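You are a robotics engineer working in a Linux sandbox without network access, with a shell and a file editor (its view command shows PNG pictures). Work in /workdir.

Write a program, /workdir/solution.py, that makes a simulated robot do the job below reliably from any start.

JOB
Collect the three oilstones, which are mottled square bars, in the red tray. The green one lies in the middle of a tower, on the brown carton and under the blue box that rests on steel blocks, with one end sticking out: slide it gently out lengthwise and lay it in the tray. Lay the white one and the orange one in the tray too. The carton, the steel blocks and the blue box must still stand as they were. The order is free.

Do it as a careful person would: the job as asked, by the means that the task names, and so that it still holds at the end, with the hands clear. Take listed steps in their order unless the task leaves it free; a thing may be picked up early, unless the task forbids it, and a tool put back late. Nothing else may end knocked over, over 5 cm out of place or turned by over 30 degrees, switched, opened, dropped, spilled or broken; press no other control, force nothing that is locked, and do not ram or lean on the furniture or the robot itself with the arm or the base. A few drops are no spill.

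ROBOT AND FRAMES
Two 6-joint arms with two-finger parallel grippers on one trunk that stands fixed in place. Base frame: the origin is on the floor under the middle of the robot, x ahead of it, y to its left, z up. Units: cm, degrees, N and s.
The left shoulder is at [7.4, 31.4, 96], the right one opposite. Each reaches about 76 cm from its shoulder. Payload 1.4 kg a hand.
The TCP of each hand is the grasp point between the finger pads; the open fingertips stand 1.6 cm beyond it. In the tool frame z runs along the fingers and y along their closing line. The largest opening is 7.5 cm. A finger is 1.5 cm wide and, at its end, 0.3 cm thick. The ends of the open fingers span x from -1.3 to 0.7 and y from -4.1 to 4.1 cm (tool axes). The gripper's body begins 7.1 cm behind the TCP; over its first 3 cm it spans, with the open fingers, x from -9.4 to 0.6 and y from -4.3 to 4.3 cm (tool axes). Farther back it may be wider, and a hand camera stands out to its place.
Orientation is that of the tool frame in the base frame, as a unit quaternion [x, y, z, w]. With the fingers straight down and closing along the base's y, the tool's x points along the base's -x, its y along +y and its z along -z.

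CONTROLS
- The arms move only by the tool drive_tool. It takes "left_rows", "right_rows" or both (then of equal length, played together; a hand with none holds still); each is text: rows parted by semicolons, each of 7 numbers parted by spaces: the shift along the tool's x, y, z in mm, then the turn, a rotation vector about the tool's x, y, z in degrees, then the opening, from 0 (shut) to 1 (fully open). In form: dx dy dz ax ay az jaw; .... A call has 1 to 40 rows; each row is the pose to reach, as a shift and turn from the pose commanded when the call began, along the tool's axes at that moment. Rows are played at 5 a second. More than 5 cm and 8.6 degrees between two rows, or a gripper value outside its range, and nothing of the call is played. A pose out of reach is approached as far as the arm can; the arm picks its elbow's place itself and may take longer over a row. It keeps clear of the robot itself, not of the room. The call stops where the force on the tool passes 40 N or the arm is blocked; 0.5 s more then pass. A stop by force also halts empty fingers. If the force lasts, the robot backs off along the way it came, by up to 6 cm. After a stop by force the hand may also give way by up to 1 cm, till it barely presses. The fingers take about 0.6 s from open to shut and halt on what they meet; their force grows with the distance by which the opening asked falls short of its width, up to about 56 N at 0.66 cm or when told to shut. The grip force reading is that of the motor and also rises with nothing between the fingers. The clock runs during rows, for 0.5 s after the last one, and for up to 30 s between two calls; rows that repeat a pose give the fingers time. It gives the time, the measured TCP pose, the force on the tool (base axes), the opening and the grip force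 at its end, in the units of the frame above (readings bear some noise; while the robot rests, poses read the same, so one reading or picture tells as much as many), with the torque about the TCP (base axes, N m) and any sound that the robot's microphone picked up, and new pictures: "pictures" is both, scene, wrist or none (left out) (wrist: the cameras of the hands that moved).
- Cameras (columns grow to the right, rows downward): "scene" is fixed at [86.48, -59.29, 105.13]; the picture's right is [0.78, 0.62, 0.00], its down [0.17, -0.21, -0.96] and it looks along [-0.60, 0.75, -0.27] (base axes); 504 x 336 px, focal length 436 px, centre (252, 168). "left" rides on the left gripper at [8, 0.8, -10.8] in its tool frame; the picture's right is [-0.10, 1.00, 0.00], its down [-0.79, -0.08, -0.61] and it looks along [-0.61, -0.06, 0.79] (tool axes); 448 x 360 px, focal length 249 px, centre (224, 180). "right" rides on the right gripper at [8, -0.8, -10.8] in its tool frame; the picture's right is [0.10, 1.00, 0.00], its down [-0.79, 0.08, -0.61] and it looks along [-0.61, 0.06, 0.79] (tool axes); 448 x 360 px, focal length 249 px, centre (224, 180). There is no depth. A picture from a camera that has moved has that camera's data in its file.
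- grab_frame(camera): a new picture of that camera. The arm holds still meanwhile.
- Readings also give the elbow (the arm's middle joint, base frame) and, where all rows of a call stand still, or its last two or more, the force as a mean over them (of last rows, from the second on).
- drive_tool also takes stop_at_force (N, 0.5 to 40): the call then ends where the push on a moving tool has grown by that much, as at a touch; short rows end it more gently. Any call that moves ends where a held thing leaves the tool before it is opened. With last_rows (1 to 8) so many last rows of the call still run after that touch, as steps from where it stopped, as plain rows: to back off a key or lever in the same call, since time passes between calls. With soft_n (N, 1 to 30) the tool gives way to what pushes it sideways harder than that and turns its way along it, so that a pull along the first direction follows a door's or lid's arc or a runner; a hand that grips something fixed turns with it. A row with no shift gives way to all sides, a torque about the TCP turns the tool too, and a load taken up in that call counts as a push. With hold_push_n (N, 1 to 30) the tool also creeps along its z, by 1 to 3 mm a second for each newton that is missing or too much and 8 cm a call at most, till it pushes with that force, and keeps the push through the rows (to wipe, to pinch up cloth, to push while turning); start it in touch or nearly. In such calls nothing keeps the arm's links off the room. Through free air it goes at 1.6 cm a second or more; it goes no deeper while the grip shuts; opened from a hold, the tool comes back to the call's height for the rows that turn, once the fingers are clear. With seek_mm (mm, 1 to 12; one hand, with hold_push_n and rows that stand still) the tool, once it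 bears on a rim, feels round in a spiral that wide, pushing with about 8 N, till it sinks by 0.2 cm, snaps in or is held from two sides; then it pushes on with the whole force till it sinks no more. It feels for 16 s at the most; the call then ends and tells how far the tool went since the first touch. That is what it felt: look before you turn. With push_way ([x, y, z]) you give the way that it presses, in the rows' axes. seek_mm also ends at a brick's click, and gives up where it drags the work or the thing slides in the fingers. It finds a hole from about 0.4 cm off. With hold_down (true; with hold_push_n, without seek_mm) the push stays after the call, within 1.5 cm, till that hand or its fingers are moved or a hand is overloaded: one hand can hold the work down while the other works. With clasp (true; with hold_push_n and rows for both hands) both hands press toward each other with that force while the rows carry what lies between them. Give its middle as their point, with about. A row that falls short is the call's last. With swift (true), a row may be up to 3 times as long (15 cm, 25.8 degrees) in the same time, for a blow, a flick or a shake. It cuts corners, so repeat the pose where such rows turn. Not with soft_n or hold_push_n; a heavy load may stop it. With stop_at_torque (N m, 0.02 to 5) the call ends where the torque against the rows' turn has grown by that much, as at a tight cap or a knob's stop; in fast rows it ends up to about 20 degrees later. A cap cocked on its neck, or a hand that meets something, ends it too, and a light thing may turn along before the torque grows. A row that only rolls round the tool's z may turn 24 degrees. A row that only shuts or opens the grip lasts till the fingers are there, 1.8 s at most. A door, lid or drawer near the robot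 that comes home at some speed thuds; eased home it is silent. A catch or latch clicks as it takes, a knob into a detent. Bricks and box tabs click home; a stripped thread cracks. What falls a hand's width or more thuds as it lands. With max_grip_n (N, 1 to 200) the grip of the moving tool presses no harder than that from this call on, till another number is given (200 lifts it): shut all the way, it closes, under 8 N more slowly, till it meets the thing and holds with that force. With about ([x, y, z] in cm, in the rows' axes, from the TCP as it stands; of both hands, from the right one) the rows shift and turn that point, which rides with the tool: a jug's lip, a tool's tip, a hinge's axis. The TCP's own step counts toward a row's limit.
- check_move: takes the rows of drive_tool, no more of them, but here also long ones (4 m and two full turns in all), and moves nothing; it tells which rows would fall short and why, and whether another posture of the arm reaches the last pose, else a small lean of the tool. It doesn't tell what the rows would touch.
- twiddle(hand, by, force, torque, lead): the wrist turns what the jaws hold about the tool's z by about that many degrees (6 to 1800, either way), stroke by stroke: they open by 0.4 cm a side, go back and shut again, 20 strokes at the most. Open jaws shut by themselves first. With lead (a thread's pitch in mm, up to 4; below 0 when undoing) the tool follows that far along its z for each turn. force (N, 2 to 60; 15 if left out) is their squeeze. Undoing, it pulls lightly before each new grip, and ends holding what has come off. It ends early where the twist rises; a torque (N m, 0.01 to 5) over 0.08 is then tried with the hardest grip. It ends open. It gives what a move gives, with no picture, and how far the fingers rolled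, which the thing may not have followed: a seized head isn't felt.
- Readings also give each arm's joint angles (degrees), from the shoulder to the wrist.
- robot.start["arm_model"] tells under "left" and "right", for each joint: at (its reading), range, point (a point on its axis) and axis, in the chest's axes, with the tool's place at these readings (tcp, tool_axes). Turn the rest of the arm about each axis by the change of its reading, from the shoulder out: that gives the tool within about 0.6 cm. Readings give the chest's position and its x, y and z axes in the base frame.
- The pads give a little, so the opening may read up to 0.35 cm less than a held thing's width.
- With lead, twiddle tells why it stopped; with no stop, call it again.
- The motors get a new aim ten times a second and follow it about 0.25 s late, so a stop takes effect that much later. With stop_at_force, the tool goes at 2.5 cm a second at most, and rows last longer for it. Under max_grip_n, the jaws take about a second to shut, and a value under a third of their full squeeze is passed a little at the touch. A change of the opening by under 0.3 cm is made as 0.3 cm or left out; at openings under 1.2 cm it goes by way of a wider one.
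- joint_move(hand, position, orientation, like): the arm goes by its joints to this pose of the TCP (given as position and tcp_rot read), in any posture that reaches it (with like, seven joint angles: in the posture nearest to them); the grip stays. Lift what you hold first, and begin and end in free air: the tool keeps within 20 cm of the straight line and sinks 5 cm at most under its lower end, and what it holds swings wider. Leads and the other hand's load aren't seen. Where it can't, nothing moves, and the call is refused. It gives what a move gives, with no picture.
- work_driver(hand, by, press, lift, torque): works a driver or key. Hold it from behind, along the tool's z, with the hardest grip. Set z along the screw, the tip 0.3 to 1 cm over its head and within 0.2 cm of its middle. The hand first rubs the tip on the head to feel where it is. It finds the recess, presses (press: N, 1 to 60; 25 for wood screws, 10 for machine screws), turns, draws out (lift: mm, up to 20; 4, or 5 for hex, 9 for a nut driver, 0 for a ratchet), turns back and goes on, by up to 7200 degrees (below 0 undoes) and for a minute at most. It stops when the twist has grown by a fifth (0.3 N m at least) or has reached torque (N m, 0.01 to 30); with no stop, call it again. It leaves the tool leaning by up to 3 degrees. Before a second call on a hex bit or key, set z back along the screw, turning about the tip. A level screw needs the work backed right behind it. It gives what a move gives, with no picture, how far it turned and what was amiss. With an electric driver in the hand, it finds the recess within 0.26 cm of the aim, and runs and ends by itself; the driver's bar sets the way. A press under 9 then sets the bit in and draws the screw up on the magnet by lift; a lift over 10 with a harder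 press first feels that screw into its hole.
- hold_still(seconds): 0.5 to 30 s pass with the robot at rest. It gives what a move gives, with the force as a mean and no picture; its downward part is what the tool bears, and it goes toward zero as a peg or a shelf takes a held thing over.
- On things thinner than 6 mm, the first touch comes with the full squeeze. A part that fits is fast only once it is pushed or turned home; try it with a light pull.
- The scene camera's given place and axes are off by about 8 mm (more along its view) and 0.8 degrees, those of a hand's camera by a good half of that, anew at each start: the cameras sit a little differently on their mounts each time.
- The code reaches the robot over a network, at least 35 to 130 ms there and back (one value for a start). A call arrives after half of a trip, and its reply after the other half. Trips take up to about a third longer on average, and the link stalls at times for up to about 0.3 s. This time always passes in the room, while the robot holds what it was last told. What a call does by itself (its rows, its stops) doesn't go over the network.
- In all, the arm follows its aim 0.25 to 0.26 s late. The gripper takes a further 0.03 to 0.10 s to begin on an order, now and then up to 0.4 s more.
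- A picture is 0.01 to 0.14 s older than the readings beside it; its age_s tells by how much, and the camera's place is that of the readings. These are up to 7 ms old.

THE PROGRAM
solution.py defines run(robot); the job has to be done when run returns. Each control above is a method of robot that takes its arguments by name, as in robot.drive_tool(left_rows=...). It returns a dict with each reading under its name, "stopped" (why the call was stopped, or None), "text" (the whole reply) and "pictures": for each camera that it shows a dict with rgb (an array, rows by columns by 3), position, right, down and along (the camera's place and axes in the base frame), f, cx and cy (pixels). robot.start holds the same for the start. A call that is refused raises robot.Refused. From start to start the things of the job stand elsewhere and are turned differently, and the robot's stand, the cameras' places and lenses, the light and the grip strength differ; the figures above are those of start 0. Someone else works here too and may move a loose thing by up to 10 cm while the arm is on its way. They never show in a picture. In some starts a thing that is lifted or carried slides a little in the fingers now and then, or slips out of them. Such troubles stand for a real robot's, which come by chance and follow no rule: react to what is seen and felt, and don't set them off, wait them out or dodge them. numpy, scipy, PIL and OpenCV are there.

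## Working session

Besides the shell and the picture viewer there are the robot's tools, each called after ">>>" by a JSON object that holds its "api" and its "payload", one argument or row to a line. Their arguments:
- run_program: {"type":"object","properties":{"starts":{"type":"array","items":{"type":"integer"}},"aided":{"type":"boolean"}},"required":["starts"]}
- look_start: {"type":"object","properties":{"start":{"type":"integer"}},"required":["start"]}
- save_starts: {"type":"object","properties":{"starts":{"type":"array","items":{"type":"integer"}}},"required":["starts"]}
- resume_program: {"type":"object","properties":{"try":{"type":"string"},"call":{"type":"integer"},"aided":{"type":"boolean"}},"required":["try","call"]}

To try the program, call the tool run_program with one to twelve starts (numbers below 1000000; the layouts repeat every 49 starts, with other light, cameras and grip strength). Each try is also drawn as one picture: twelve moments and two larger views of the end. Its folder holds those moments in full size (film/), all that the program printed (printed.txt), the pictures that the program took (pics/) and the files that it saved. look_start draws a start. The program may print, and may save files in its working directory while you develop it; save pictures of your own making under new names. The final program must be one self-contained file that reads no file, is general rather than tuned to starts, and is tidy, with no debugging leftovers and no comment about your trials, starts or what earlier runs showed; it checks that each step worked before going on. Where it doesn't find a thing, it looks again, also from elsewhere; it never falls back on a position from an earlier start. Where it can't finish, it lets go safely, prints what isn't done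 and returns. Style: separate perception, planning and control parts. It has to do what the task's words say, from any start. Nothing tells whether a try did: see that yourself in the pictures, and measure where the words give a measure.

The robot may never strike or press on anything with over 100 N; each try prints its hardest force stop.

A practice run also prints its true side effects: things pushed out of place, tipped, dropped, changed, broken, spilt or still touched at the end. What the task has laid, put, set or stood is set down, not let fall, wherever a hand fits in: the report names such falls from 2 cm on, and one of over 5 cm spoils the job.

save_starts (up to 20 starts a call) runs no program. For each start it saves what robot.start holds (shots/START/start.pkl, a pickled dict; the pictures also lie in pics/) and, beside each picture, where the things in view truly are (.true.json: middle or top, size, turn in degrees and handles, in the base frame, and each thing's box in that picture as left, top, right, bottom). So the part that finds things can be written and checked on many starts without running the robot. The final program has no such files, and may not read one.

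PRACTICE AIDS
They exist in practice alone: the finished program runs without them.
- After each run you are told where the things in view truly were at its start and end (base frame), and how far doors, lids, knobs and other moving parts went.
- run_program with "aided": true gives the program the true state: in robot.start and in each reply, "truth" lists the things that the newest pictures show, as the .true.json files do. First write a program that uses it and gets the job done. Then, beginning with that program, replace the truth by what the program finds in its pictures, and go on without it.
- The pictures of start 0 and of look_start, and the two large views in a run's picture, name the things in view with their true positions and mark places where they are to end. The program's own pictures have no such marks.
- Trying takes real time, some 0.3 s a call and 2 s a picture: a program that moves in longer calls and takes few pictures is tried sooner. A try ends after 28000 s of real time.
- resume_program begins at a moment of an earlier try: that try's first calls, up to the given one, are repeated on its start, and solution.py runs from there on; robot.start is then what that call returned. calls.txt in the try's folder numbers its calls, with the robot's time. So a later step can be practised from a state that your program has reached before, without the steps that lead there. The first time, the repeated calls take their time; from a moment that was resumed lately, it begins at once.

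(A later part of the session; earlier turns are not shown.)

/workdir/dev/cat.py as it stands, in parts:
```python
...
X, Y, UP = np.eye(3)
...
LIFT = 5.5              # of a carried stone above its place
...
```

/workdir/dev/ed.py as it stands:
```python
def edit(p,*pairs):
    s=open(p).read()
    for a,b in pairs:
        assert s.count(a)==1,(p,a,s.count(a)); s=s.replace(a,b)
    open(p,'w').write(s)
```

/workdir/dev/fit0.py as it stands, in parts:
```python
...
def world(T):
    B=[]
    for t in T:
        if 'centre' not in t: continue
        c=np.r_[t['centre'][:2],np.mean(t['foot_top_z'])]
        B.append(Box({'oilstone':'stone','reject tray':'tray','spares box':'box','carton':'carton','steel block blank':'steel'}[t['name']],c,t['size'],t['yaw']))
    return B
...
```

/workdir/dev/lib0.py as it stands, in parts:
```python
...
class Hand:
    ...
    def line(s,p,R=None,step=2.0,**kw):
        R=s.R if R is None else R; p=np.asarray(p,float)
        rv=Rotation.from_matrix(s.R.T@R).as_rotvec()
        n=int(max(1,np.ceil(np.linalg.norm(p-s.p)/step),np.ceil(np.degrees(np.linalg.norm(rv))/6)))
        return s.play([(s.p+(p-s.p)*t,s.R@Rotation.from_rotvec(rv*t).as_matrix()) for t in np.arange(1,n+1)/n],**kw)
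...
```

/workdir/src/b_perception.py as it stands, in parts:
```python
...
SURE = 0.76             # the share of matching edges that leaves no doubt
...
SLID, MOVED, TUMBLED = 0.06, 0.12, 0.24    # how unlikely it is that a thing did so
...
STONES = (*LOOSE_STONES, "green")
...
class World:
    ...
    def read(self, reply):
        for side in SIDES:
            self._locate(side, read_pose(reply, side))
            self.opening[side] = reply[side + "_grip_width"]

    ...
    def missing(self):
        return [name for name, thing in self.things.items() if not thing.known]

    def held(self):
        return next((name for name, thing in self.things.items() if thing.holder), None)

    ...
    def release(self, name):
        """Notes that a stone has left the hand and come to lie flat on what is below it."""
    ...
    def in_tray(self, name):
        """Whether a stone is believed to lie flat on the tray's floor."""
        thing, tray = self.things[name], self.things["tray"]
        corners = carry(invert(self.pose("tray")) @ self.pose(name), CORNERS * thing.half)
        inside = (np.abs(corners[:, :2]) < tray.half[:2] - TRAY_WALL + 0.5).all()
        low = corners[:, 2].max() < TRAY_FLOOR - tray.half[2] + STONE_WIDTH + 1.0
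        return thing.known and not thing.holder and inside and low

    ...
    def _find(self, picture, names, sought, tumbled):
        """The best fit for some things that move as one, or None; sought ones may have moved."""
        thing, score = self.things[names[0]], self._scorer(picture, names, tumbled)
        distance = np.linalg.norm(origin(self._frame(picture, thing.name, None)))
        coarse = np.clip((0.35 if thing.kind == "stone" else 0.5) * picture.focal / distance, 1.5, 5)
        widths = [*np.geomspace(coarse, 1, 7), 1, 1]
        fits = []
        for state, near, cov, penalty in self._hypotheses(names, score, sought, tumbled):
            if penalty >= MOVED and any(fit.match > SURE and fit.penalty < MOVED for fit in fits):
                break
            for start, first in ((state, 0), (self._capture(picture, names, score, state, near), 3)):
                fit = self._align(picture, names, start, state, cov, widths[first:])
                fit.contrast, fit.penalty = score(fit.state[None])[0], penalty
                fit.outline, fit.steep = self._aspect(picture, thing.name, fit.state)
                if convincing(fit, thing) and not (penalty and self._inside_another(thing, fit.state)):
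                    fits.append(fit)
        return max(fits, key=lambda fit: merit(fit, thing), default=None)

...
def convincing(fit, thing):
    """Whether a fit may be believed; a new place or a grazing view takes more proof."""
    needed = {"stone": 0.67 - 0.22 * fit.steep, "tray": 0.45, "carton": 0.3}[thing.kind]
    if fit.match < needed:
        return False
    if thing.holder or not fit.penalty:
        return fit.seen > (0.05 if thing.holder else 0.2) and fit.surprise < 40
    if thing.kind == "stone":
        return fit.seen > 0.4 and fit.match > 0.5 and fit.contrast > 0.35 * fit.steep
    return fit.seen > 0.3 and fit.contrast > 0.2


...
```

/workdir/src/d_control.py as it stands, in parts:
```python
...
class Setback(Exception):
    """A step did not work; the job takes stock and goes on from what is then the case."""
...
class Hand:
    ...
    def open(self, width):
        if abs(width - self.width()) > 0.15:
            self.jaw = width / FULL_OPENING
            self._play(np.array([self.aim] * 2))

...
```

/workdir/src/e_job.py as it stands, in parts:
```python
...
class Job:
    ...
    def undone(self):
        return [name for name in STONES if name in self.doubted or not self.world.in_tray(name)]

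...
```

```bash
cd /workdir && cat src/d_control.py src/e_job.py; cat dev/rec.py dev/drop.py
```

```text
# ==============================================================================
# Control
# ==============================================================================

JOINT_FRICTION = np.array([0.18, 0.72, 0.42, 0.33, 0.36, 0.3])   # usual lag behind the aim
JOINT_STIFFNESS = np.radians([8000, 8000, 8000, 1000, 1000, 1000])   # N cm a degree
STONE_WEIGHT = 1.7
ROWS_PER_CALL = 40
HELD_WIDTH = (1.9, 3.0)


class Setback(Exception):
    """A step did not work; the job takes stock and goes on from what is then the case."""


class Changed(Setback):
    """The things are no longer as they were when the step was planned."""


class Hand:
    """Drives one hand to true poses, making up for the friction and the give of its joints."""

    def __init__(self, robot, world, side):
        self.robot, self.world, self.side = robot, world, side
        self.arm = world.arms[side]
        self.aim = read_pose(robot.start, side)
        self.jaw = min(world.opening[side] / FULL_OPENING, 1)
        self.lags = np.outer((-1, 1), JOINT_FRICTION)
        self.allowance = np.zeros(6)    # the part of the aim that bears the load

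    def _play(self, poses):
        for first in range(0, len(poses), ROWS_PER_CALL):
            part = poses[first:first + ROWS_PER_CALL]
            changes = gap(np.eye(4), invert(self.aim) @ part) * [10, 10, 10, 1, 1, 1]
            rows = "; ".join(" ".join(f"{value:.3f}" for value in (*change, self.jaw))
                             for change in changes)
            try:
                reply = self.robot.drive_tool(**{self.side + "_rows": rows})
            except self.robot.Refused as refusal:
                raise Setback(f"a move of the {self.side} hand was refused: {refusal}") from None
            self.world.read(reply)
            self.aim = part[-1]
            if reply["stopped"]:
                self.aim, self.allowance = read_pose(reply, self.side), np.zeros(6)
                raise Setback(f"the {self.side} hand was stopped: {reply['stopped']}")
            if "out of reach" in reply["text"]:
                self._aim_afresh(reply)
                raise Setback(f"the {self.side} hand fell short")

    def _aim_afresh(self, reply):
        """Makes the present pose the commanded one, which is unknown after a row that fell short."""
        self.aim, self.allowance = read_pose(reply, self.side), np.zeros(6)
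        with suppress(self.robot.Refused):
            self.world.read(self.robot.joint_move(
                hand=self.side, position=list(reply[self.side + "_position"]),
                orientation=list(reply[self.side + "_tcp_rot"]),
                like=list(reply[self.side + "_joint angles"])))

    def _lag(self):
        return self.arm.inverse(self.aim)[0] - self.allowance - self.world.joints[self.side]

    def _sag(self, joints):
        """How far the weight of a held stone pulls each joint back, in each posture."""
        load = self.world.load(self.side)
        if load is None:
            return np.zeros_like(joints)
        nudged = joints[:, None] + np.vstack([np.zeros(6), np.eye(6)])
        heights = origin(self.arm.forward(nudged) @ load)[..., 2]
        return STONE_WEIGHT * np.degrees(heights[:, 1:] - heights[:, :1]) / JOINT_STIFFNESS

    def follow(self, path):
        """Runs along a path, leading each joint by the lag that it last showed in that direction."""
        now, lag = self.world.joints[self.side], self._lag()
        joints = self.world.readings_for(self.side, path)
        travel = joints - np.vstack([now, now, now, joints])[:len(path)]
        way = np.sign(travel) * (np.abs(travel) > 0.05)
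        lead = self.lags.mean(0) + 0.4 * way * (self.lags[1] - self.lags[0])
        small = np.where(way == 0, lag, way * np.maximum(way * lead, way * lag))
        lead = np.where(np.abs(joints - now) < 2, small, lead)
        lead, sag = np.clip(lead, -3 * JOINT_FRICTION, 3 * JOINT_FRICTION), self._sag(joints)
        low, high = self.arm.limits.T
        poses = [self.aim, *self.arm.forward(np.clip(joints + lead + sag, low + 0.3, high - 0.3))]
        self.allowance = sag[-1]
        self._play(np.vstack([straight(a, b, 4.5, 8) for a, b in zip(poses, poses[1:])]))
        shown = np.clip(self._lag(), -2 * JOINT_FRICTION, 2 * JOINT_FRICTION)
        self.lags += 0.5 * (shown - self.lags) * (np.outer((-1, 1), travel[-1]) > 1.2)

    def settle(self, goal, tolerance=0.15, tries=4):
        """Corrects the hand's pose till it is at the goal; gives the distance that is left."""
        for _ in range(tries):
            distance, angle = span(gap(self.world.tool(self.side), goal))
            if distance < tolerance and angle < 5 * tolerance:
                break
            self.follow(goal[None])
        return span(gap(self.world.tool(self.side), goal))[0]

    def glide(self, goal, step=1.0):
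        self.follow(straight(self.world.tool(self.side), goal, step))

    def shift(self, vector, step=1.0):
        """Moves the hand without turning it, as far as that is in reach."""
        goals = nudge(self.world.tool(self.side), np.outer((1, 0.75, 0.5, 0.25, 0), vector))
        goal = goals[np.minimum(self.world.slack(self.side, goals), 0.1).argmax()]
        self.glide(goal, step)
        self.settle(goal, 0.7, 2)

    def relax(self):
        """Neither presses nor bears any more, so that a held stone comes to rest by its weight."""
        lead = np.clip(self._lag(), -JOINT_FRICTION, JOINT_FRICTION)
        self.allowance = np.zeros(6)
        self._play(straight(self.aim, self.arm.forward(self.world.joints[self.side] + lead), 1))

    def width(self):
        return self.jaw * FULL_OPENING

    def open(self, width):
        if abs(width - self.width()) > 0.15:
            self.jaw = width / FULL_OPENING
            self._play(np.array([self.aim] * 2))

    def shut(self):
        """Closes the fingers by stages, so that they meet a stone softly."""
        for width in (4.4, 3.4, 2.7, 0):
            if width < self.width():
                self.open(width)

    def holding(self):
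        return self.jaw == 0 and HELD_WIDTH[0] < self.world.opening[self.side] < HELD_WIDTH[1]


# ==============================================================================
# The job
# ==============================================================================

MAX_STEPS = 60
MAX_SEARCHES = 3
MAX_VIEWS = 6       # of a stone that has to be found again
MAX_LAYINGS = 3     # tries at the tray before a stone is set down and taken anew


class Job:
    """Decides on the next step from what is believed, carries it out and checks it."""

    def __init__(self, robot):
        self.robot = robot
        self.world = World(robot.start)
        self.planner = Planner(self.world)
        self.hands = {side: Hand(robot, self.world, side) for side in SIDES}
        self.active = None          # the hand that works over the bench
        self.way_out = None         # the shift that takes it out of close quarters
        self.doubted = set()        # stones that have to be found again
        self.failures = dict.fromkeys(STONES, 0)
        self.surveyed, self.tray_checked = False, True
        self.searches = self.layings = 0

    # ---- moving and looking

    def look(self, camera, sought=(), tumbled=False):
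        data = self.robot.grab_frame(camera=camera)["pictures"][camera]
        return self.world.observe(self.world.picture(camera, data), sought, tumbled)

    def travel(self, side, goal, opening):
        """Takes an empty hand to a pose, with the fingers no wider on the way than need be."""
        hand = self.hands[side]
        hand.open(min(opening, hand.width()))
        path = self.planner.route(side, goal)
        if path is None:
            self.way_out = self.way_out if self.way_out is not None else 4 * UP
            raise Setback(f"no clear path for the {side} hand")
        hand.follow(path)
        hand.open(opening)

    def park(self, side):
        self.travel(side, self.planner.parked(side), FULL_OPENING)

    def use(self, side):
        """Gives the bench over to one hand."""
        if self.active not in (None, side):
            self.park(self.active)
        self.active = side
        return self.hands[side]

    def view(self, target, sought, side=None, tumbled=False):
        """Looks at a point from above; gives what was seen."""
        side = side or ("left" if target[1] > (-12 if self.active == "left" else 12) else "right")
        pose = self.planner.viewpoint(side, target)
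        if pose is None:
            return []
        self.use(side)
        self.travel(side, pose, FULL_OPENING)
        return self.look(side, sought, tumbled)

    def survey(self):
        """Finds the things, and lets each hand's camera see enough to calibrate its arm."""
        self.look("scene", ["carton", "tray"])
        for side in SIDES:
            self.active = side
            self.park(side)
        tray, tower = (self.world.place_of(name) for name in ("tray", "green"))
        between = (tray + tower) / 2 * (1 - UP) + BENCH_Z * UP
        self.active = None
        for side, target in (("left", between), ("left", tower), ("left", tray),
                             ("right", between), ("right", tray), ("right", tray - 20 * Y)):
            self.view(target, ["carton", "tray", *self.world.missing()], side)
        self.surveyed = True

    def search(self):
        """Looks all over the bench for what is missing."""
        self.searches += 1
        self.look("scene", [name for name in self.world.missing() if name not in STONES])
        for target in self.planner.random.permutation(grid((45, 65), (-35, -12, 12, 33), (BENCH_Z,))):
            if self.world.missing():
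                self.view(target, self.world.missing())

    def find_again(self, name):
        """Looks for a stone round where it was, from side after side, till two views agree."""
        sought = [name, "carton"] if self.world.in_tower(name) else [name]
        self.doubted.discard(name)
        found = None
        for _ in range(MAX_VIEWS):
            if name in self.view(self.world.place_of(name), sought, tumbled=True):
                ends = self.world.ends(name)
                if found is not None and np.linalg.norm(found[:, None] - ends, axis=2).min(1).max() < 1:
                    return
                found = ends
        if found is None and not self.world.in_tower(name):
            self.world.forget(name)

    def check_tray(self):
        """Looks from above at the stones in the tray, since laying one may nudge the others."""
        laid, seen = set(filter(self.world.in_tray, STONES)), set()
        for _ in range(3):
            if not seen >= {"tray", *laid}:
                seen.update(self.view(self.world.place_of("tray"), ["tray", *laid]))
        self.doubted |= laid - seen
        self.tray_checked = True

    # ---- taking a stone

    def approach(self, name, pick):
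        """Comes up to a stone by stages and looks at each, since it may be moved meanwhile."""
        hand, planned = self.use(pick.side), self.world.pose(name)
        must_see = APPROACH[:1 if self.world.in_tower(name) else 2] if self.failures[name] % 2 == 0 else ()
        for distance in APPROACH:
            goal = nudge(self.world.pose(name) @ pick.offset @ pick.grasp, distance * pick.back)
            if distance == APPROACH[0]:
                self.travel(pick.side, goal, pick.opening)
            else:
                self.way_out = (APPROACH[0] - distance) * pick.back
                hand.glide(goal)
            if hand.settle(goal, 0.15 + 0.04 * distance) > 0.8 + 0.1 * distance:
                raise Setback(f"the {name} stone is out of reach")
            if name not in self.look(pick.side, [name]) and distance in must_see:
                self.doubted.add(name)
                raise Setback(f"the {name} stone is not to be seen")
            if max(np.divide(span(gap(planned, self.world.pose(name))), (1.8, 8))) > 1:
                raise Changed(f"the {name} stone is not where it was")
        hand.settle(self.world.pose(name) @ pick.offset @ pick.grasp)

    def take(self, name):
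        pick = self.planner.pick(name, unrest=max(self.failures[name] - 1, 0))
        if pick is None:
            self.failures[name] += 2
            self.view(self.world.place_of(name), [name])
            raise Setback(f"the {name} stone offers no grasp")
        if self.world.in_tower(name):
            self.view(self.world.place_of(name), ["carton"], pick.side)
        self.approach(name, pick)
        hand, taken = self.hands[pick.side], self.world.pose(name) @ pick.offset
        hand.shut()
        if not hand.holding():
            if not self.world.in_tower(name) or self.failures[name] > 3:
                self.world.loosen(name)
                self.doubted.add(name)
            raise Setback(f"the {name} stone was missed")
        self.world.grip(name, pick.side, taken)
        self.way_out, self.layings = None, 0
        if not self.world.in_tower(name):
            hand.shift(LIFT * UP)

    def slide_out(self, name):
        """Draws the held stone out of the tower along its length, in short and checked steps."""
        side = self.world.things[name].holder
        hand = self.hands[side]
        self.look(side)
        for pose in self.planner.slide(name):
            goal = pose @ invert(self.world.load(side))
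            hand.glide(goal, 0.4)
            if hand.settle(goal, 0.3, 2) > 1.2 or not hand.holding():
                raise Setback(f"the {name} stone does not follow the hand")

    # ---- laying it down

    def bring(self, name):
        """Carries the held stone over a place for it; gives that place."""
        side = self.world.things[name].holder
        self.look(side)
        for place in self.planner.places(name, self.layings // 2, regrasp=self.layings > MAX_LAYINGS):
            path = self.planner.route(side, self.planner.tool_over(name, place, LIFT))
            if path is not None:
                self.hands[side].follow(path)
                return place
        self.way_out = 2 * UP
        raise Setback(f"the {name} stone has no place in reach")

    def lay(self, name):
        side = self.world.things[name].holder
        hand = self.hands[side]
        self.layings += 1
        place = self.bring(name)
        over = self.planner.tool_over(name, place, LIFT)
        hand.settle(over, 0.5, 2)
        if "tray" not in self.look(side) and place.in_tray:
            self.look("scene", ["tray"])
        if self.layings < 5 and not self.planner.still_good(name, place, over):
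            raise Changed(f"the place for the {name} stone has changed")
        hand.settle(self.planner.tool_over(name, place, LIFT), 0.3, 2)
        self.way_out, goal = LIFT * UP, self.planner.tool_over(name, place, 0.15)
        hand.glide(goal, 0.6)
        if hand.settle(goal, 0.3, 3) > min(0.8 + 0.2 * self.layings, 2) or not hand.holding():
            raise Setback(f"the {name} stone did not get to its place")
        self.let_go(name)
        if name not in self.look(side, [name]) and not place.in_tray:
            self.doubted.add(name)

    def let_go(self, name):
        """Hands the stone's weight over to what is below it, opens and rises."""
        hand = self.hands[self.world.things[name].holder]
        roll = abs(self.world.tool(hand.side)[2, 1])
        hand.relax()
        self.world.release(name)
        self.way_out, self.tray_checked = LIFT * UP, False
        hand.open(RELEASE_OPENING + 2 * roll)
        hand.shift(LIFT * UP, 0.7)
        self.way_out = None

    # ---- the whole

    def attempt(self, action, name):
        """Does something with a stone, and keeps count of the failures with it."""
        try:
            action(name)
        except Setback as setback:
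            self.failures[name] += not isinstance(setback, Changed)
            raise

    def take_stock(self):
        """After a setback: notes a lost stone and backs away from close quarters."""
        way_out, self.way_out = self.way_out, None
        if self.active is None:
            return
        hand, held = self.hands[self.active], self.world.held()
        if held and not hand.holding():
            way_out = 5 * self.planner.way_off(held)
            self.world.release(held)
            self.doubted.add(held)
            self.tray_checked = False
        if hand.jaw == 0 and not hand.holding():
            hand.open(4.4)
        if way_out is not None:
            hand.shift(way_out)

    def undone(self):
        return [name for name in STONES if name in self.doubted or not self.world.in_tray(name)]

    def step(self):
        """Does what comes next; gives whether there is nothing more to do."""
        held, missing = self.world.held(), self.world.missing()
        waiting = [name for name in self.undone() if name not in missing]
        if not self.surveyed:
            self.survey()
        elif held and not self.hands[self.active].holding():
            raise Setback(f"the {held} stone slipped out")
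        elif held:
            self.attempt(self.slide_out if self.world.in_tower(held) else self.lay, held)
        elif self.doubted:
            self.find_again(min(self.doubted))
        elif not self.tray_checked:
            self.check_tray()
        elif missing and self.searches < MAX_SEARCHES:
            self.search()
        elif waiting and "tray" not in missing and "carton" not in missing:
            self.attempt(self.take, min(waiting, key=lambda name: self.failures[name] // 3))
        else:
            return True
        return False

    def finish(self):
        """Sets down what is still held and takes the hand away."""
        held = self.world.held()
        if held and self.hands[self.active].holding():
            self.hands[self.active].shift(-self.planner.free_fall(held) * UP, 0.6)
            self.let_go(held)
        if self.active:
            self.park(self.active)
        return True

    def repeat(self, action, times):
        """Goes on with an action till it tells that it is through."""
        for _ in range(times):
            try:
                if action():
                    return
            except Setback as setback:
                print(setback)
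                with suppress(Setback):
                    self.take_stock()

    def work(self):
        self.repeat(self.step, MAX_STEPS)
        self.repeat(self.finish, 4)
        if self.undone():
            print("Not done: these stones are not in the tray:", ", ".join(self.undone()))
        else:
            print("Done: the three stones lie in the tray.")


def run(robot):
    Job(robot).work()


# ---- dev recorder
import pickle, time, traceback
LOG = []; NOTES = []; CALLS = []; SNAPS = []
np.set_printoptions(precision=2, suppress=True, linewidth=170)
def note(*a): NOTES.append('%d: ' % len(CALLS) + ' '.join(str(x) for x in a))
_find = World._find; _conv = convincing; FITS = []; EVENTS = []
def convincing(fit, thing):
    FITS.append(fit); return _conv(fit, thing)
def find(w, pic, names, *a):
    FITS.clear(); r = _find(w, pic, names, *a); f = r or max(FITS, key=lambda f:merit(f,w.things[names[0]]), default=None)
    if f: LOG.append('%s%s%s %.2f/%.2f/%.1f/%.0f' % ('' if r else '!', names[0][0], '++' if f.penalty > .2 else '+' if f.penalty else '', f.match, f.contrast, f.seen, f.surprise))
    return r
World._find = find
def event(name, make):
    f = getattr(World, name)
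    def g(w, *a):
        EVENTS.append((name, *make(w, *a))); return f(w, *a)
    setattr(World, name, g)
event('read', lambda w, r: ({k: v for k, v in r.items() if k != 'pictures'},))
event('grip', lambda w, n, side, pose: (n, side, invert(w.pose(n)) @ pose))
event('release', lambda w, n: (n,)); event('forget', lambda w, n: (n,)); event('loosen', lambda w, n: (n,))
def terr(w, name, T):
    P = w.pose(name); k = {'stone': 'oilstone', 'tray': 'reject tray', 'box': 'spares box', 'carton': 'carton'}[w.things[name].kind]
    c = [(np.array(t.get('centre') or np.add(t['top'], [0, 0, .7])), t['yaw']) for t in T or [] if t['name'] == k]
    if not c: return None
    c, y = min(c, key=lambda a: np.linalg.norm(a[0] - origin(P)))
    return np.r_[origin(P) - c, (heading(P) - y + 90) % 180 - 90]
_obs = World.observe
def observe(w, pic, sought=(), *a, **k):
    import copy
    LOG.clear(); t0 = time.time(); ref = lambda: w.camera('scene') if pic.camera == 'scene' else w.tool(pic.camera)
    before = {n: invert(ref()) @ w.pose(n) for n in w.things}; snap = pickle.dumps(w.__dict__ | {'things': {n: t.__dict__ for n, t in w.things.items()}, 'arms': None})
    f = _obs(w, pic, sought, *a, **k); out = []
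    for n in ('box', 'tray', *STONES):
        if n in f:
            d = span(gap(before[n], invert(ref()) @ w.pose(n))); e = terr(w, n, CALLS[-1][2].get('truth'))
            out.append('%s%s d%.1f/%.1f' % (n[0], '*' if w.things[n].holder else '', *d) + ('' if e is None else ' e(%.1f %.1f %.1f %.0f)' % tuple(e)))
    EVENTS.append(('look', len(SNAPS)))
    SNAPS.append((len(CALLS), snap, pic.camera, list(sought), a, k))
    note('LOOK#%d' % (len(SNAPS) - 1), pic.camera[0], '%.0fs' % (time.time() - t0), '; '.join(out), '|', ' '.join(LOG)); return f
World.observe = observe
def desc(p):
    g = p.grasp; tilt = np.degrees(np.arcsin(-g[2, 0])); s = origin(g)[0] * np.sign(g[0, 0]); r = Rotation.from_matrix(p.offset[:3, :3]).as_euler('ZYX', degrees=True); r[0] = (r[0] + 90) % 180 - 90
    return '%s s%.1f t%.0f%s%s%s' % (p.side[0].upper(), s, tilt, ' r%.0f' % r[2] if abs(r[2]) > 1 else '', ' g%.0f' % r[0] if abs(r[0]) > 1 else '', ' o%.0f' % p.opening if p.opening < 7 else '')
def wrap(cls, name, show):
    f = getattr(cls, name)
    def g(self, *a, **k):
        r = f(self, *a, **k); note(show(self, r, *a)); return r
    setattr(cls, name, g)
wrap(Planner, 'pick', lambda s, r, n, *a: 'PICK %s %s cost %.1f' % (n, r and desc(r), getattr(s, 'cost', 0)))
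wrap(Planner, 'places', lambda s, r, n, *a: 'PLACES %s %s cost %.1f' % (n, r and (r[0].in_tray, gap(np.eye(4), r[0].pose)), getattr(s, 'cost', 0)))
wrap(Hand, 'settle', lambda s, r, g, *a: 'settle %s' % gap(g, s.world.tool(s.side)))
wrap(Hand, 'shut', lambda s, r: 'SHUT %.2f' % s.world.opening[s.side])
_init = Setback.__init__
Setback.__init__ = lambda s, *a: (_init(s, *a), note('SETBACK', *a))[0]
SAID = []
def print(*a):
    import builtins
    t = ' '.join(map(str, a))[:90]
    if t not in SAID and len(SAID) < 7 or 'one:' in t: builtins.print('[%d]' % len(CALLS), t)
    SAID.append(t) if t not in SAID else None
class Recorder:
    def __init__(s, robot): s.robot, s.start, s.Refused = robot, robot.start, robot.Refused
    def __getattr__(s, name):
        def call(**k):
            r = getattr(s.robot, name)(**k); CALLS.append((name, k, r)); return r
        return call
_run = run
def run(robot):
    try: _run(Recorder(robot))
    finally:
        open('notes.txt', 'w').write('\n'.join(NOTES) + '\n'); pickle.dump((robot.start, CALLS, SNAPS, EVENTS), open('log.pkl', 'wb'))


# ---- dev fault injection: lets stones fall at chosen moments, to practise the recovery
DROPPED = set()
def _drop(hand, tag):
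    DROPPED.add(tag); note('DROP', tag)
    for jaw in (0.62, 0.62, 0):
        hand.world.read(hand.robot.drive_tool(**{hand.side + '_rows': '0 0 0 0 0 0 %s; 0 0 0 0 0 0 %s' % (jaw, jaw)}))
    raise Setback('injected drop ' + tag)
_follow = Hand.follow; _slide = Planner.slide; SL = {}
def slide(s, name):
    SL.setdefault('y', s.world.place_of(name)[1]); return _slide(s, name)
Planner.slide = slide
def follow(s, path):
    w = s.world; held = w.held(); seed = int(abs(s.robot.start['left_position'][1]) * 100)
    if held == STONES[1] and 'carry' not in DROPPED and len(path) > 3 and np.linalg.norm((origin(path[-1]) - origin(path[0]))[:2]) > 5:
        _follow(s, path[:max(2, round(len(path) * (1, 0.85, 0.7)[seed % 3]))]); _drop(s, 'carry')
    _follow(s, path)
    if held == 'green' and 'slide' not in DROPPED and 'y' in SL and SL['y'] - w.place_of(held)[1] > (2.5, 5.5, 5.5, 7.2, 9)[seed % 5]:
        _drop(s, 'slide')
Hand.follow = follow
```

```bash
cd /workdir && cat dev/ed.py; ls runs | tail -14; grep -h "stopped" runs/01[5-7]*/notes.txt | sed 's/^[0-9]*: //' | cut -c1-200 | sort | uniq -c | sort -rn | head; cat dev/replay.py
```

```text
def edit(p,*pairs):
    s=open(p).read()
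    for a,b in pairs:
        assert s.count(a)==1,(p,a,s.count(a)); s=s.replace(a,b)
    open(p,'w').write(s)
016_start37
016_start38
016_start39
016_start40
017_start34
017_start36
017_start37
017_start4
017_start41
017_start42
017_start43
017_start46
017_start47
017_start48
      5 SETBACK the right hand was stopped: stopped in row 6 (right hand): the held thing left the tool; the commanded pose is now the measured one
      3 SETBACK the right hand was stopped: stopped in row 5 (right hand): the held thing left the tool; the commanded pose is now the measured one
      3 SETBACK the right hand was stopped: stopped in row 2 (right hand): the held thing left the tool; the commanded pose is now the measured one
      1 SETBACK the left hand was stopped: stopped in row 8 (left hand): the held thing left the tool; the commanded pose is now the measured one
      1 SETBACK the left hand was stopped: stopped in row 6 (left hand): the held thing left the tool; the commanded pose is now the measured one
      1 SETBACK the left hand was stopped: stopped in row 11 (left hand): the held thing left the tool; the commanded pose is now the measured one
# replay.py [-v] RUN[:last look][@k,k..] : runs the present perception over a recorded run
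exec(open('/workdir/dev/pt.py').read())
import os
ALIAS={'white':STONES[0],'orange':STONES[1]}
def replay(run,last=999,show=(),verbose=False,hook=None):
    start,CALLS,SNAPS,EVENTS=pickle.load(open('/workdir/runs/%s/log.pkl'%run,'rb')); w=World(start); ims=[]; rows=[]; al=lambda n:ALIAS.get(n,n); t0=time.time()
    for ev in EVENTS:
        if ev[0]=='read': w.read(ev[1])
        elif ev[0]=='grip': w.grip(al(ev[1]),ev[2],w.pose(al(ev[1]))@ev[3])
        elif ev[0]=='release': w.release(al(ev[1]))
        elif ev[0]=='loosen': w.loosen(al(ev[1]))
        elif ev[0]=='forget': w.forget(al(ev[1]))
        elif ev[0]=='look':
            k=ev[1]
            if k>last: break
            c,snap,cam,sought,a,kw=SNAPS[k]; d=CALLS[c-1][2]['pictures'][cam]; T=CALLS[c-1][2].get('truth'); pic=w.picture(cam,d); LOG.clear()
            sought=[al(n) for n in sought]; tumbled=bool(a and a[0])
            if w.held() and not tumbled: sought=[n for n in sought if n!='tray' or cam=='scene']
            if k<12 and run<'012': sought+=[n for n in STONES[:2] if not w.things[n].known and cam!='scene']
            ref=lambda: w.camera('scene') if cam=='scene' else w.tool(cam)
            before={n:invert(ref())@w.pose(n) for n in w.things}; was={n:t.known for n,t in w.things.items()}; RES.clear()
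            f=w.observe(pic,sought,tumbled); txt=[]
            for n,(fit,ok) in RES.items():
                m='box' if n=='carton' else n; dd=span(gap(before[m],invert(ref())@w.pose(m))); e=terr(w,m,T) if T else np.zeros(4)
                rows.append(dict(run=run,k=k,name=n,held=bool(w.things[n].holder),ok=ok,was=was[n],sought=n in sought or (n=='carton' and 'green' in sought and 'green' in w.tower),d=dd,e=e,cam=cam,**{x:getattr(fit,x) for x in ('match','contrast','seen','surprise','penalty')}))
                if ok: txt.append('%s%s d%.1f/%.1f e(%.1f %.1f %.1f %.0f)'%(n[0],'*' if w.things[n].holder else '',*dd,*e))
            if verbose or k in show: print(k,cam[0],'; '.join(txt),'|',' '.join(LOG))
            if k in show: ims.append(draw(w,pic,d['rgb'],'%s %d'%(run[4:],k)))
            if hook: hook(w,pic,d,k,T)
    rows[0]['bench']='B%.0f/%.0f'%(np.min(w.footholds,0)[0],w.bench_traced)
    return rows,ims,time.time()-t0
RES={}; _find2=World._find
def find2(w,pic,names,*a):
    r=_find2(w,pic,names,*a); f=r or max(FITS,key=lambda f:merit(f,w.things[names[0]]),default=None)
    if f: RES[names[0]]=(f,r is not None)
    return r
World._find=find2
def summary(rows):
    tag=lambda r:'%s%s%d'%(r['name'][0],'*' if r['held'] else '',r['k']); ok=[r for r in rows if r['ok'] and r['was']]
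    return rows[0]['bench']+' n%d su%.1f'%(len(ok),np.mean([r['surprise'] for r in ok]))+' MISS '+' '.join(tag(r) for r in rows if not r['ok'] and r['was'] and r['sought'] and r['seen']>.15)+' (other %d)'%sum(not r['ok'] and r['was'] and not r['sought'] and r['seen']>0.35 for r in rows)+' JUMP '+' '.join(tag(r)+':%.1f/%.0f'%r['d'] for r in ok if r['k']>4 and (r['d'][0]>1.3 or r['d'][1]>5))+' ERR '+' '.join(tag(r) for r in ok if r['k']>4 and (np.linalg.norm(r['e'][:3])>3 or abs(r['e'][3])>5))
if __name__=='__main__':
    ims=[]; R=[]
    for a in sys.argv[1:]:
        if a=='-v': continue
        a,_,show=a.partition('@'); run,_,last=a.partition(':'); show=[int(x) for x in show.split(',') if x]
        rows,im,t=replay(run,int(last or max(show,default=999)),show,'-v' in sys.argv); ims+=im; R+=rows
        if not show: print(run,'%.0fs'%t,summary(rows)[:420],flush=True)
    if ims: mont(ims,min(4,len(ims)),'/workdir/dev/v.png')
    pickle.dump(R,open('/tmp/rows%s.pkl'%os.environ.get('TAG',''),'wb'))
```

```bash
cd /workdir && cp -r src dev/src_v3 && python3 - <<'EOF'
exec(open('dev/ed.py').read())
edit('src/d_control.py',
('''class Hand:
''','''class Slipped(Setback):
    """The robot felt a thing leave the fingers."""


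class Hand:
'''),
('''                raise Setback(f"the {self.side} hand was stopped: {reply['stopped']}")
''','''                kind = Slipped if "left the tool" in reply["stopped"] else Setback
                raise kind(f"the {self.side} hand was stopped: {reply['stopped']}")
'''),
('''        """Closes the fingers by stages, so that they meet a stone softly."""
        for width in (4.4, 3.4, 2.7, 0):
            if width < self.width():
                self.open(width)
''','''        """Closes the fingers by stages, so that they meet a stone softly and it can swing into line."""
        for width in (4.4, 3.4, 2.7, 0):
            if width < self.width():
                with suppress(Slipped):
                    self.open(width)
'''))
edit('src/e_job.py',
('''        self.failures = dict.fromkeys(STONES, 0)
''','''        self.fallen = set()         # stones that slipped out and have not been set down since
        self.failures = dict.fromkeys(STONES, 0)
'''),
('''        self.world.release(name)
        self.way_out, self.tray_checked = LIFT * UP, False
''','''        self.world.release(name)
        self.fallen.discard(name)
        self.way_out, self.tray_checked = LIFT * UP, False
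'''),
('''            self.doubted.add(held)
''','''            self.doubted.add(held)
            self.fallen.add(held)
'''),
('''        return [name for name in STONES if name in self.doubted or not self.world.in_tray(name)]
''','''        return [name for name in STONES
                if name in self.doubted | self.fallen or not self.world.in_tray(name)]

    def waiting(self):
        """The stones to be taken; one that fell into the tray is left there if it defies the hands."""
        return [name for name in self.undone() if name not in self.world.missing()
                and not (self.world.in_tray(name) and self.failures[name] > MAX_RETAKES)]
'''),
('''        held, missing = self.world.held(), self.world.missing()
        waiting = [name for name in self.undone() if name not in missing]
''','''        held, missing, waiting = self.world.held(), self.world.missing(), self.waiting()
'''),
('''MAX_LAYINGS = 3 ''','''MAX_RETAKES = 6     # failures with a stone, after which it is no longer taken out of the tray
MAX_LAYINGS = 3 '''),
('''"Not done: these stones are not in the tray:"''','''"Not done: these stones have not been laid in the tray:"'''))
edit('src/b_perception.py',
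('''            if penalty >= MOVED and any(fit.match > SURE and fit.penalty < MOVED for fit in fits):
                break
''','''            in_place = any(fit.match > SURE and fit.penalty < MOVED for fit in fits)
            if in_place and penalty >= MOVED and (thing.holder or not tumbled):
                break
'''),
('''        return fit.seen > 0.4 and fit.match > 0.5 and fit.contrast > 0.35 * fit.steep
''','''        contrast = np.interp(fit.match, (SURE, 0.85), (0.35, 0.2 if thing.known else 0.35))
        return fit.seen > 0.4 and fit.match > 0.5 and fit.contrast > contrast * fit.steep
'''))
EOF
./mk.sh; export OMP_NUM_THREADS=1 OPENBLAS_NUM_THREADS=1
(TAG=a timeout 560 python3 dev/replay.py -v 017_start36:30 2>&1 | cut -c1-210 | tail -14 > /tmp/ra.txt) & (TAG=b timeout 560 python3 dev/replay.py 016_start34 016_start36 2>&1 > /tmp/rb.txt); wait; cat /tmp/ra.txt /tmp/rb.txt
```

```text
18 r t d0.2/0.1 e(0.2 -0.4 -0.2 0); f d0.2/0.1 e(0.1 -0.5 0.0 -0); s d0.2/0.2 e(-0.0 -0.6 -0.0 0) | t 0.87/0.79/0.4/0 f 0.88/0.00/0.3/1 s 0.88/0.50/1.0/2
19 r c d0.3/0.3 e(0.1 0.0 -0.2 -0); t d0.2/0.3 e(0.1 -0.4 -0.2 0); f d0.2/0.3 e(0.1 -0.5 0.0 -0) | c 0.75/0.21/0.8/1 t 0.64/0.87/1.0/1 f 0.97/0.77/1.0/0
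20 r t d0.2/0.2 e(0.2 -0.4 -0.2 0); f d0.2/0.2 e(0.1 -0.5 0.0 -0); s d0.2/0.1 e(-0.0 -0.7 -0.0 0) | t 0.82/0.54/0.3/1 f 0.66/0.00/0.3/1 s 0.85/0.69/1.0/5
21 r s d0.2/0.2 e(-0.0 -0.7 -0.0 0) | s 0.82/0.63/1.0/4
22 r s d0.1/0.0 e(-0.0 -0.7 -0.0 0) | s 0.80/0.54/1.0/1
23 r t d0.1/0.2 e(0.2 -0.4 -0.2 0); s* d0.1/0.8 e(-0.1 -0.7 -0.0 0) | t 0.74/0.56/0.4/1 s 0.75/0.39/0.5/0
24 r t d0.3/0.3 e(0.2 -0.4 -0.2 0); f d0.3/0.3 e(-0.0 -0.3 0.0 1); s d1.5/179.0 e(0.0 -0.3 0.4 2) | t 0.76/0.79/0.9/2 f 0.62/0.65/0.9/0 s++ 0.88/0.49/1.0/1
25 r t d0.1/0.1 e(0.2 -0.4 -0.2 0); f d0.1/0.1 e(-0.0 -0.3 0.1 1); s d0.4/4.9 e(0.1 -0.4 0.1 0) | t 0.79/0.66/1.0/1 f 0.73/0.56/0.7/0 s 0.90/0.28/1.0/2
26 r c d0.4/0.3 e(0.2 0.1 -0.2 -0); t d0.2/0.3 e(0.3 -0.4 -0.2 0); f d0.2/0.3 e(0.0 -0.3 0.1 1); s d0.3/1.3 e(0.2 -0.4 0.0 -0) | c 0.33/0.00/0.4/0 t 0.74/0.89/1.0/1 f 0.87/0.75/1.0/2 s 0.96/0.73/1.0/1
27 r t d0.2/0.2 e(0.2 -0.4 -0.2 0); f d0.2/0.2 e(0.0 -0.3 0.1 1); s d0.2/0.8 e(0.2 -0.4 0.1 -1) | t 0.70/0.81/0.6/2 f 0.82/0.62/0.7/3 s 0.91/0.70/1.0/1
28 r c d0.5/0.5 e(0.1 0.1 -0.1 0); t d0.2/0.5 e(0.2 -0.4 -0.2 1); f d0.2/0.5 e(0.0 -0.4 0.1 1); s d0.2/0.5 e(0.1 -0.4 0.0 -1) | c 0.67/0.38/0.8/2 t 0.71/0.70/1.0/1 f 0.91/0.65/0.8/0 s 0.88/0.45/1.0/0
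29 r c d0.1/0.2 e(0.1 0.1 -0.1 0); t d0.2/0.2 e(0.2 -0.4 -0.2 1); f d0.1/0.2 e(0.0 -0.4 0.1 1); s d0.1/0.3 e(0.2 -0.4 0.0 -1) | c 0.52/0.27/0.3/0 t 0.66/0.76/1.0/2 f 0.90/0.62/1.0/2 s 0.96/0.70/1.0/0
30 r c d0.2/0.2 e(0.1 0.1 -0.2 0) | c 0.78/0.47/1.0/2
017_start36 58s B36/44 n78 su1.4 MISS  (other 0) JUMP s24:1.5/179 ERR 
016_start34 59s B54/44 n94 su1.9 MISS g46 g47 (other 0) JUMP c5:1.4/1 c7:1.8/1 f7:1.5/2 g*41:0.6/7 g*42:0.9/7 g*49:0.4/5 ERR 
016_start36 109s B36/44 n232 su0.9 MISS g31 g66 g67 g70 g71 (other 0) JUMP s14:2.9/1 s15:5.3/1 g28:5.1/141 g32:2.7/23 g68:8.5/91 g*73:1.2/6 ERR g32 g33 g34 g35 g38 g39 g40 g41 g42 g43 g44 g45 g46 g47 g48 g49 g50 g51 g52 g53 g54 g55 g56 g57 g58 g59 g60 g61 g62 g63 g64 g65 g68 g69
```

```bash
cd /workdir && diff -r dev/src_v3 src | grep -c '^[<>]' ; export OMP_NUM_THREADS=1 OPENBLAS_NUM_THREADS=1; timeout 500 python3 dev/replay.py -v 016_start36:45 2>&1 | awk '$1>=28' | sed 's/|.*\(g[+ ]\)/| \1/' | grep -o '^[0-9]* [lrs]\|g d.*' | paste -sd' ' | fold -w 220
```

```text
35
28 r g d5.1/141.2 e(-0.1 -0.0 -0.1 3) | g++ 0.77/0.57/1.0/1 29 r 30 r g d0.1/2.2 e(0.0 -0.0 -0.3 4) | g 0.80/0.34/0.7/3 31 r 32 r g d2.7/23.3 e(0.1 0.0 -0.3 -78) | g+ 0.70/0.33/0.7/0 33 r g d0.2/1.1 e(0.0 -0.1 -0.3 -20) 
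| g 0.88/0.28/0.5/1 34 r g d0.3/0.1 e(0.1 -0.1 -0.3 24) | g 0.75/0.30/0.8/3 35 r g d0.3/0.3 e(-0.1 -0.3 -0.3 32) | g 0.75/0.36/0.8/1 36 r g d0.1/0.4 e(-0.2 -0.3 -0.3 2) | g 0.75/0.41/1.0/0 37 r g d0.1/0.4 e(-0.1 -0.3 -0.
3 4) | g 0.84/0.65/1.0/0 38 r g d0.2/0.4 e(-0.1 -0.3 -0.3 7) | g 0.81/0.26/1.0/0 39 r g d0.1/0.3 e(-0.2 -0.3 -0.3 6) | g 0.81/0.28/1.0/0 40 r g d0.1/0.2 e(-0.2 -0.3 -0.3 10) | g 0.80/0.52/1.0/0 41 r g d0.3/0.4 e(-0.2 -0.
3 -0.3 13) | g 0.74/0.41/1.0/0 42 r g d0.1/0.2 e(-0.2 -0.3 -0.3 17) | g 0.85/0.44/1.0/0 43 r g d0.1/0.2 e(-0.2 -0.3 -0.3 12) | g 0.77/0.24/0.9/0 44 r g d0.1/0.2 e(-0.2 -0.3 -0.3 15) | g 0.78/0.52/1.0/0 45 r g d0.0/0.4 e(
-0.2 -0.3 -0.3 13) | g 0.82/0.70/0.8/1
```

```bash
cd /workdir && cp -r src dev/src_v4 && cat dev/pt.py && cat dev/t_plan.py && cat dev/plan_all.sh && cat dev/t_fits.py && cat dev/t_scene.py | head -30
```

```text
import sys,time,pickle; sys.path.insert(0,'/workdir/dev')
import glob
exec(compile(''.join(open(f).read() for f in sorted(glob.glob('/workdir/src/*.py'))),'/workdir/dev/cat.py','exec')); open('/workdir/dev/cat.py','w').write(''.join(open(f).read() for f in sorted(glob.glob('/workdir/src/*.py'))))
from truth import things as truth_things,start
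from mont import mont
np.set_printoptions(precision=2,suppress=True,linewidth=190)
def draw(w,pic,rgb,text='',S=1):
    im=cv2.resize(rgb,None,fx=S,fy=S,interpolation=cv2.INTER_CUBIC) if S!=1 else rgb.copy()
    for n,t in w.things.items():
        if not t.known: continue
        m,_=w._model_points(pic,n,w.state)
        if len(m[0]):
            for p in pic.project(carry(w._frame(pic,n,None),m[0])): cv2.circle(im,(int((p[0]+.5)*S),int((p[1]+.5)*S)),0,(0,255,255),-1)
    cv2.putText(im,text,(3,14),0,0.45,(255,255,0),1); return im
def terr(w,name,T):
    P=w.pose(name); k={'stone':'oilstone','tray':'reject tray','box':'spares box','carton':'carton'}[w.things[name].kind]
    c=[(np.array(t.get('centre') or np.add(t['top'],[0,0,.7])),t['yaw']) for t in T if t['name']==k]
    if not c: return np.zeros(4)
    c,y=min(c,key=lambda a:np.linalg.norm(a[0]-origin(P)))
    return np.r_[origin(P)-c,(heading(P)-y+90)%180-90]
LOG=[]; FITS=[]; _find=World._find; _conv=convincing
def convincing(fit,thing):
    FITS.append(fit); return _conv(fit,thing)
def find(w,pic,names,*a):
    FITS.clear(); r=_find(w,pic,names,*a); f=r or max(FITS,key=lambda f:merit(f,w.things[names[0]]),default=None)
    if f: LOG.append('%s%s%s %.2f/%.2f/%.1f/%.0f'%('' if r else '!',names[0][0],'++' if f.penalty > .2 else '+' if f.penalty else '',f.match,f.contrast,f.seen,f.surprise))
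    return r
World._find=find
exec(open('/workdir/dev/pt.py').read())
from feas import layout
def true_world(n):
    st,tr=layout(n); w=World(start(n))
    for k in w.tower: w.state[w.slots[k]][:2]=st[0][0]-[0.5,-4.1]-WORKSPACE.mean(0); w.things[k].known=True
    for k,(c,y) in zip(LOOSE_STONES,st[1:]): w.put(k,make_pose(np.r_[c,72.25],y*UP),np.zeros(6))
    w.put('tray',make_pose(np.r_[tr[0],72.2],tr[1]*UP),np.zeros(6))
    w.footholds=[p[:2] for k in ('carton','tray',*LOOSE_STONES) for p in carry(w.pose(k),CORNERS*w.things[k].half*.8)]
    w.bench_traced=44.0; return w
def desc(p):
    g=p.grasp; tilt=np.degrees(np.arcsin(-g[2,0])); s=origin(g)[0]*np.sign(g[0,0]); r=Rotation.from_matrix(p.offset[:3,:3]).as_euler('ZYX',degrees=True); r[0]=(r[0]+90)%180-90
    return '%s s%.1f t%.0f%s%s%s'%(p.side[0].upper(),s,tilt,' r%.0f'%r[2] if abs(r[2])>1 else '',' g%.0f'%r[0] if abs(r[0])>1 else '',' o%.0f'%p.opening if p.opening<7 else '')
def settle(w,side,T): w.joints[side]=w.arms[side].inverse(T)[0]
import os
ORDER={'g':('green',*LOOSE_STONES),'w':STONES}[os.environ.get('O','w')]
if __name__=='__main__':
 for n in map(int,sys.argv[1:]):
    w=true_world(n); P=Planner(w); out=[]; t0=time.time()
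    for name in ORDER:
        for k in range(3):
            for sd in SIDES: settle(w,sd,P.parked(sd))
            p=P.pick(name)
            if p is None: out.append(name[0]+': NONE'); break
            c=P.cost; T=w.pose(name)@p.offset@p.grasp; w.opening[p.side]=p.opening
            r1=P.route(p.side,nudge(T,7*p.back))
            settle(w,p.side,T); tw=w.in_tower(name); way=P.way_off(name); w.put(name,T@invert(p.grasp),np.zeros(6),p.side); w.opening[p.side]=2.5
            settle(w,p.side,nudge(T,way*(PULL if tw else LIFT)))
            pl=P.places(name)
            if not pl: out.append(name[0]+': NOPLACE'); w.things[name].holder=None; w.things[name].known=False; break
            r2=P.route(p.side,P.tool_over(name,pl[0],LIFT)); q=w.pose("tray")@pl[0].pose if pl[0].in_tray else pl[0].pose; dz=origin(q)[2]-(72.75 if pl[0].in_tray else 72.25); lean=np.degrees(np.arccos(min(1,q[2,2])))
            w.put(name,make_pose(np.r_[origin(q)[:2],72.75 if pl[0].in_tray else 72.25],heading(q)*UP),np.zeros(6))
            out.append('%s:%s>%s%s %.0f%s%s'%(name[0],desc(p),'T' if pl[0].in_tray else '(%.0f,%.0f)'%tuple(origin(q)[:2]),(' l%.0f'%lean if lean>1 else '')+(' d%.1f'%dz if dz>.7 else ''),c,' !R1' if r1 is None else '',' !R2' if r2 is None else ''))
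            if pl[0].in_tray: break
    print(n,'ok ' if all(w.in_tray(k) for k in STONES) else 'BAD','%.0fs'%(time.time()-t0),' | '.join(out),flush=True)
#!/bin/bash
cd /workdir; export OMP_NUM_THREADS=1 OPENBLAS_NUM_THREADS=1
L="$@"; [ -z "$L" ] && L=$(seq 0 48); A=$(echo $L | tr ' ' '\n' | awk 'NR%2'); B=$(echo $L | tr ' ' '\n' | awk 'NR%2==0')
python3 dev/t_plan.py $A > /tmp/pa.txt 2>&1 & python3 dev/t_plan.py $B > /tmp/pb.txt 2>&1; wait; cat /tmp/pa.txt /tmp/pb.txt | sort -n > /tmp/plan.txt
# t_fits.py RUN k : all fits of a recorded look
exec(open('/workdir/dev/replay.py').read().split("if __name__")[0])
run=sys.argv[1]; K=[int(x) for x in sys.argv[2:]]
_f3=World._find; cur=[0]; ims=[]
def f3(w,pic,names,*a):
    r=_f3(w,pic,names,*a)
    if cur[0] in K:
        for f in FITS:
            m='box' if names[0]=='carton' else names[0]; ref=lambda s:w.tool(pic.camera,s) if pic.camera!='scene' else np.eye(4)
            print(cur[0],names[0],'pen %.2f m %.2f c %.2f seen %.2f su %.1f merit %.2f conv %d'%(f.penalty,f.match,f.contrast,f.seen,f.surprise,merit(f,w.things[names[0]]),_conv(f,w.things[names[0]])),gap(invert(ref(w.state))@w.pose(m),invert(ref(f.state))@w.pose(m,f.state)),'*' if f is r else '')
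    return r
World._find=f3
def hook(w,pic,d,k,T): cur[0]=k+1
replay(run,max(K),hook=hook)
exec(open('/workdir/dev/pt.py').read())
for n in range(int(sys.argv[1]),int(sys.argv[2])):
    s=start(n); w=World(s); t0=time.time(); LOG.clear()
    pic=Picture('scene',s['pictures']['scene']); f=w.observe(pic,sought=['carton','tray'])
    T=truth_things(n); e={k:terr(w,k,T) for k in ('box','tray') if w.things[k].known}
    bad=len(e)<2 or any(np.hypot(*v[:2])>5 or abs(v[3])>10 for v in e.values())
    if bad or len(sys.argv)>3: print(n,'BAD' if bad else '   ','%.1fs'%(time.time()-t0),' '.join('%s %.1f/%.0f'%(k[0],np.hypot(*v[:2]),v[3]) for k,v in e.items()),'|',' '.join(LOG))
```

```bash
cd /workdir && export OMP_NUM_THREADS=1 OPENBLAS_NUM_THREADS=1; (TAG=a timeout 560 python3 dev/replay.py -v 017_start36 017_start47 > /tmp/ref_a.txt 2>&1) & (timeout 560 python3 dev/t_plan.py 26 30 22 10 3 > /tmp/ref_plan.txt 2>&1); wait; wc -l /tmp/ref_a.txt /tmp/ref_plan.txt; cut -c1-250 /tmp/ref_plan.txt
```

```text
  135 /tmp/ref_a.txt
    5 /tmp/ref_plan.txt
  140 total
26 ok  6s f:L s5.2 t49 r20 o6>T 18 | s:R s4.0 t44 g30>T 13 | g:L s-5.4 t-4 r-90>(50,6) 23 | g:R s5.2 t44>T 9
30 ok  7s f:R s3.0 t49>T 9 | s:R s3.0 t49>T 9 | g:L s-5.4 t-7 r-90>(52,12) 20 | g:R s2.0 t44>T 7
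22 ok  7s f:L s5.2 t49>T 10 | s:R s5.2 t49>T 11 | g:L s-5.4 t-7 r-90>(50,18) 21 | g:R s5.2 t49>T 9
10 ok  9s f:L s5.2 t49>T 11 | s:R s5.2 t49>T 13 | g:L s-5.6 t-22 r-90>(46,7) 22 | g:R s5.2 t49>T 9
3 ok  8s f:L s2.0 t24>T 7 | s:R s0.0 t12>T 6 | g:L s-4.9 t-17>T 10
```

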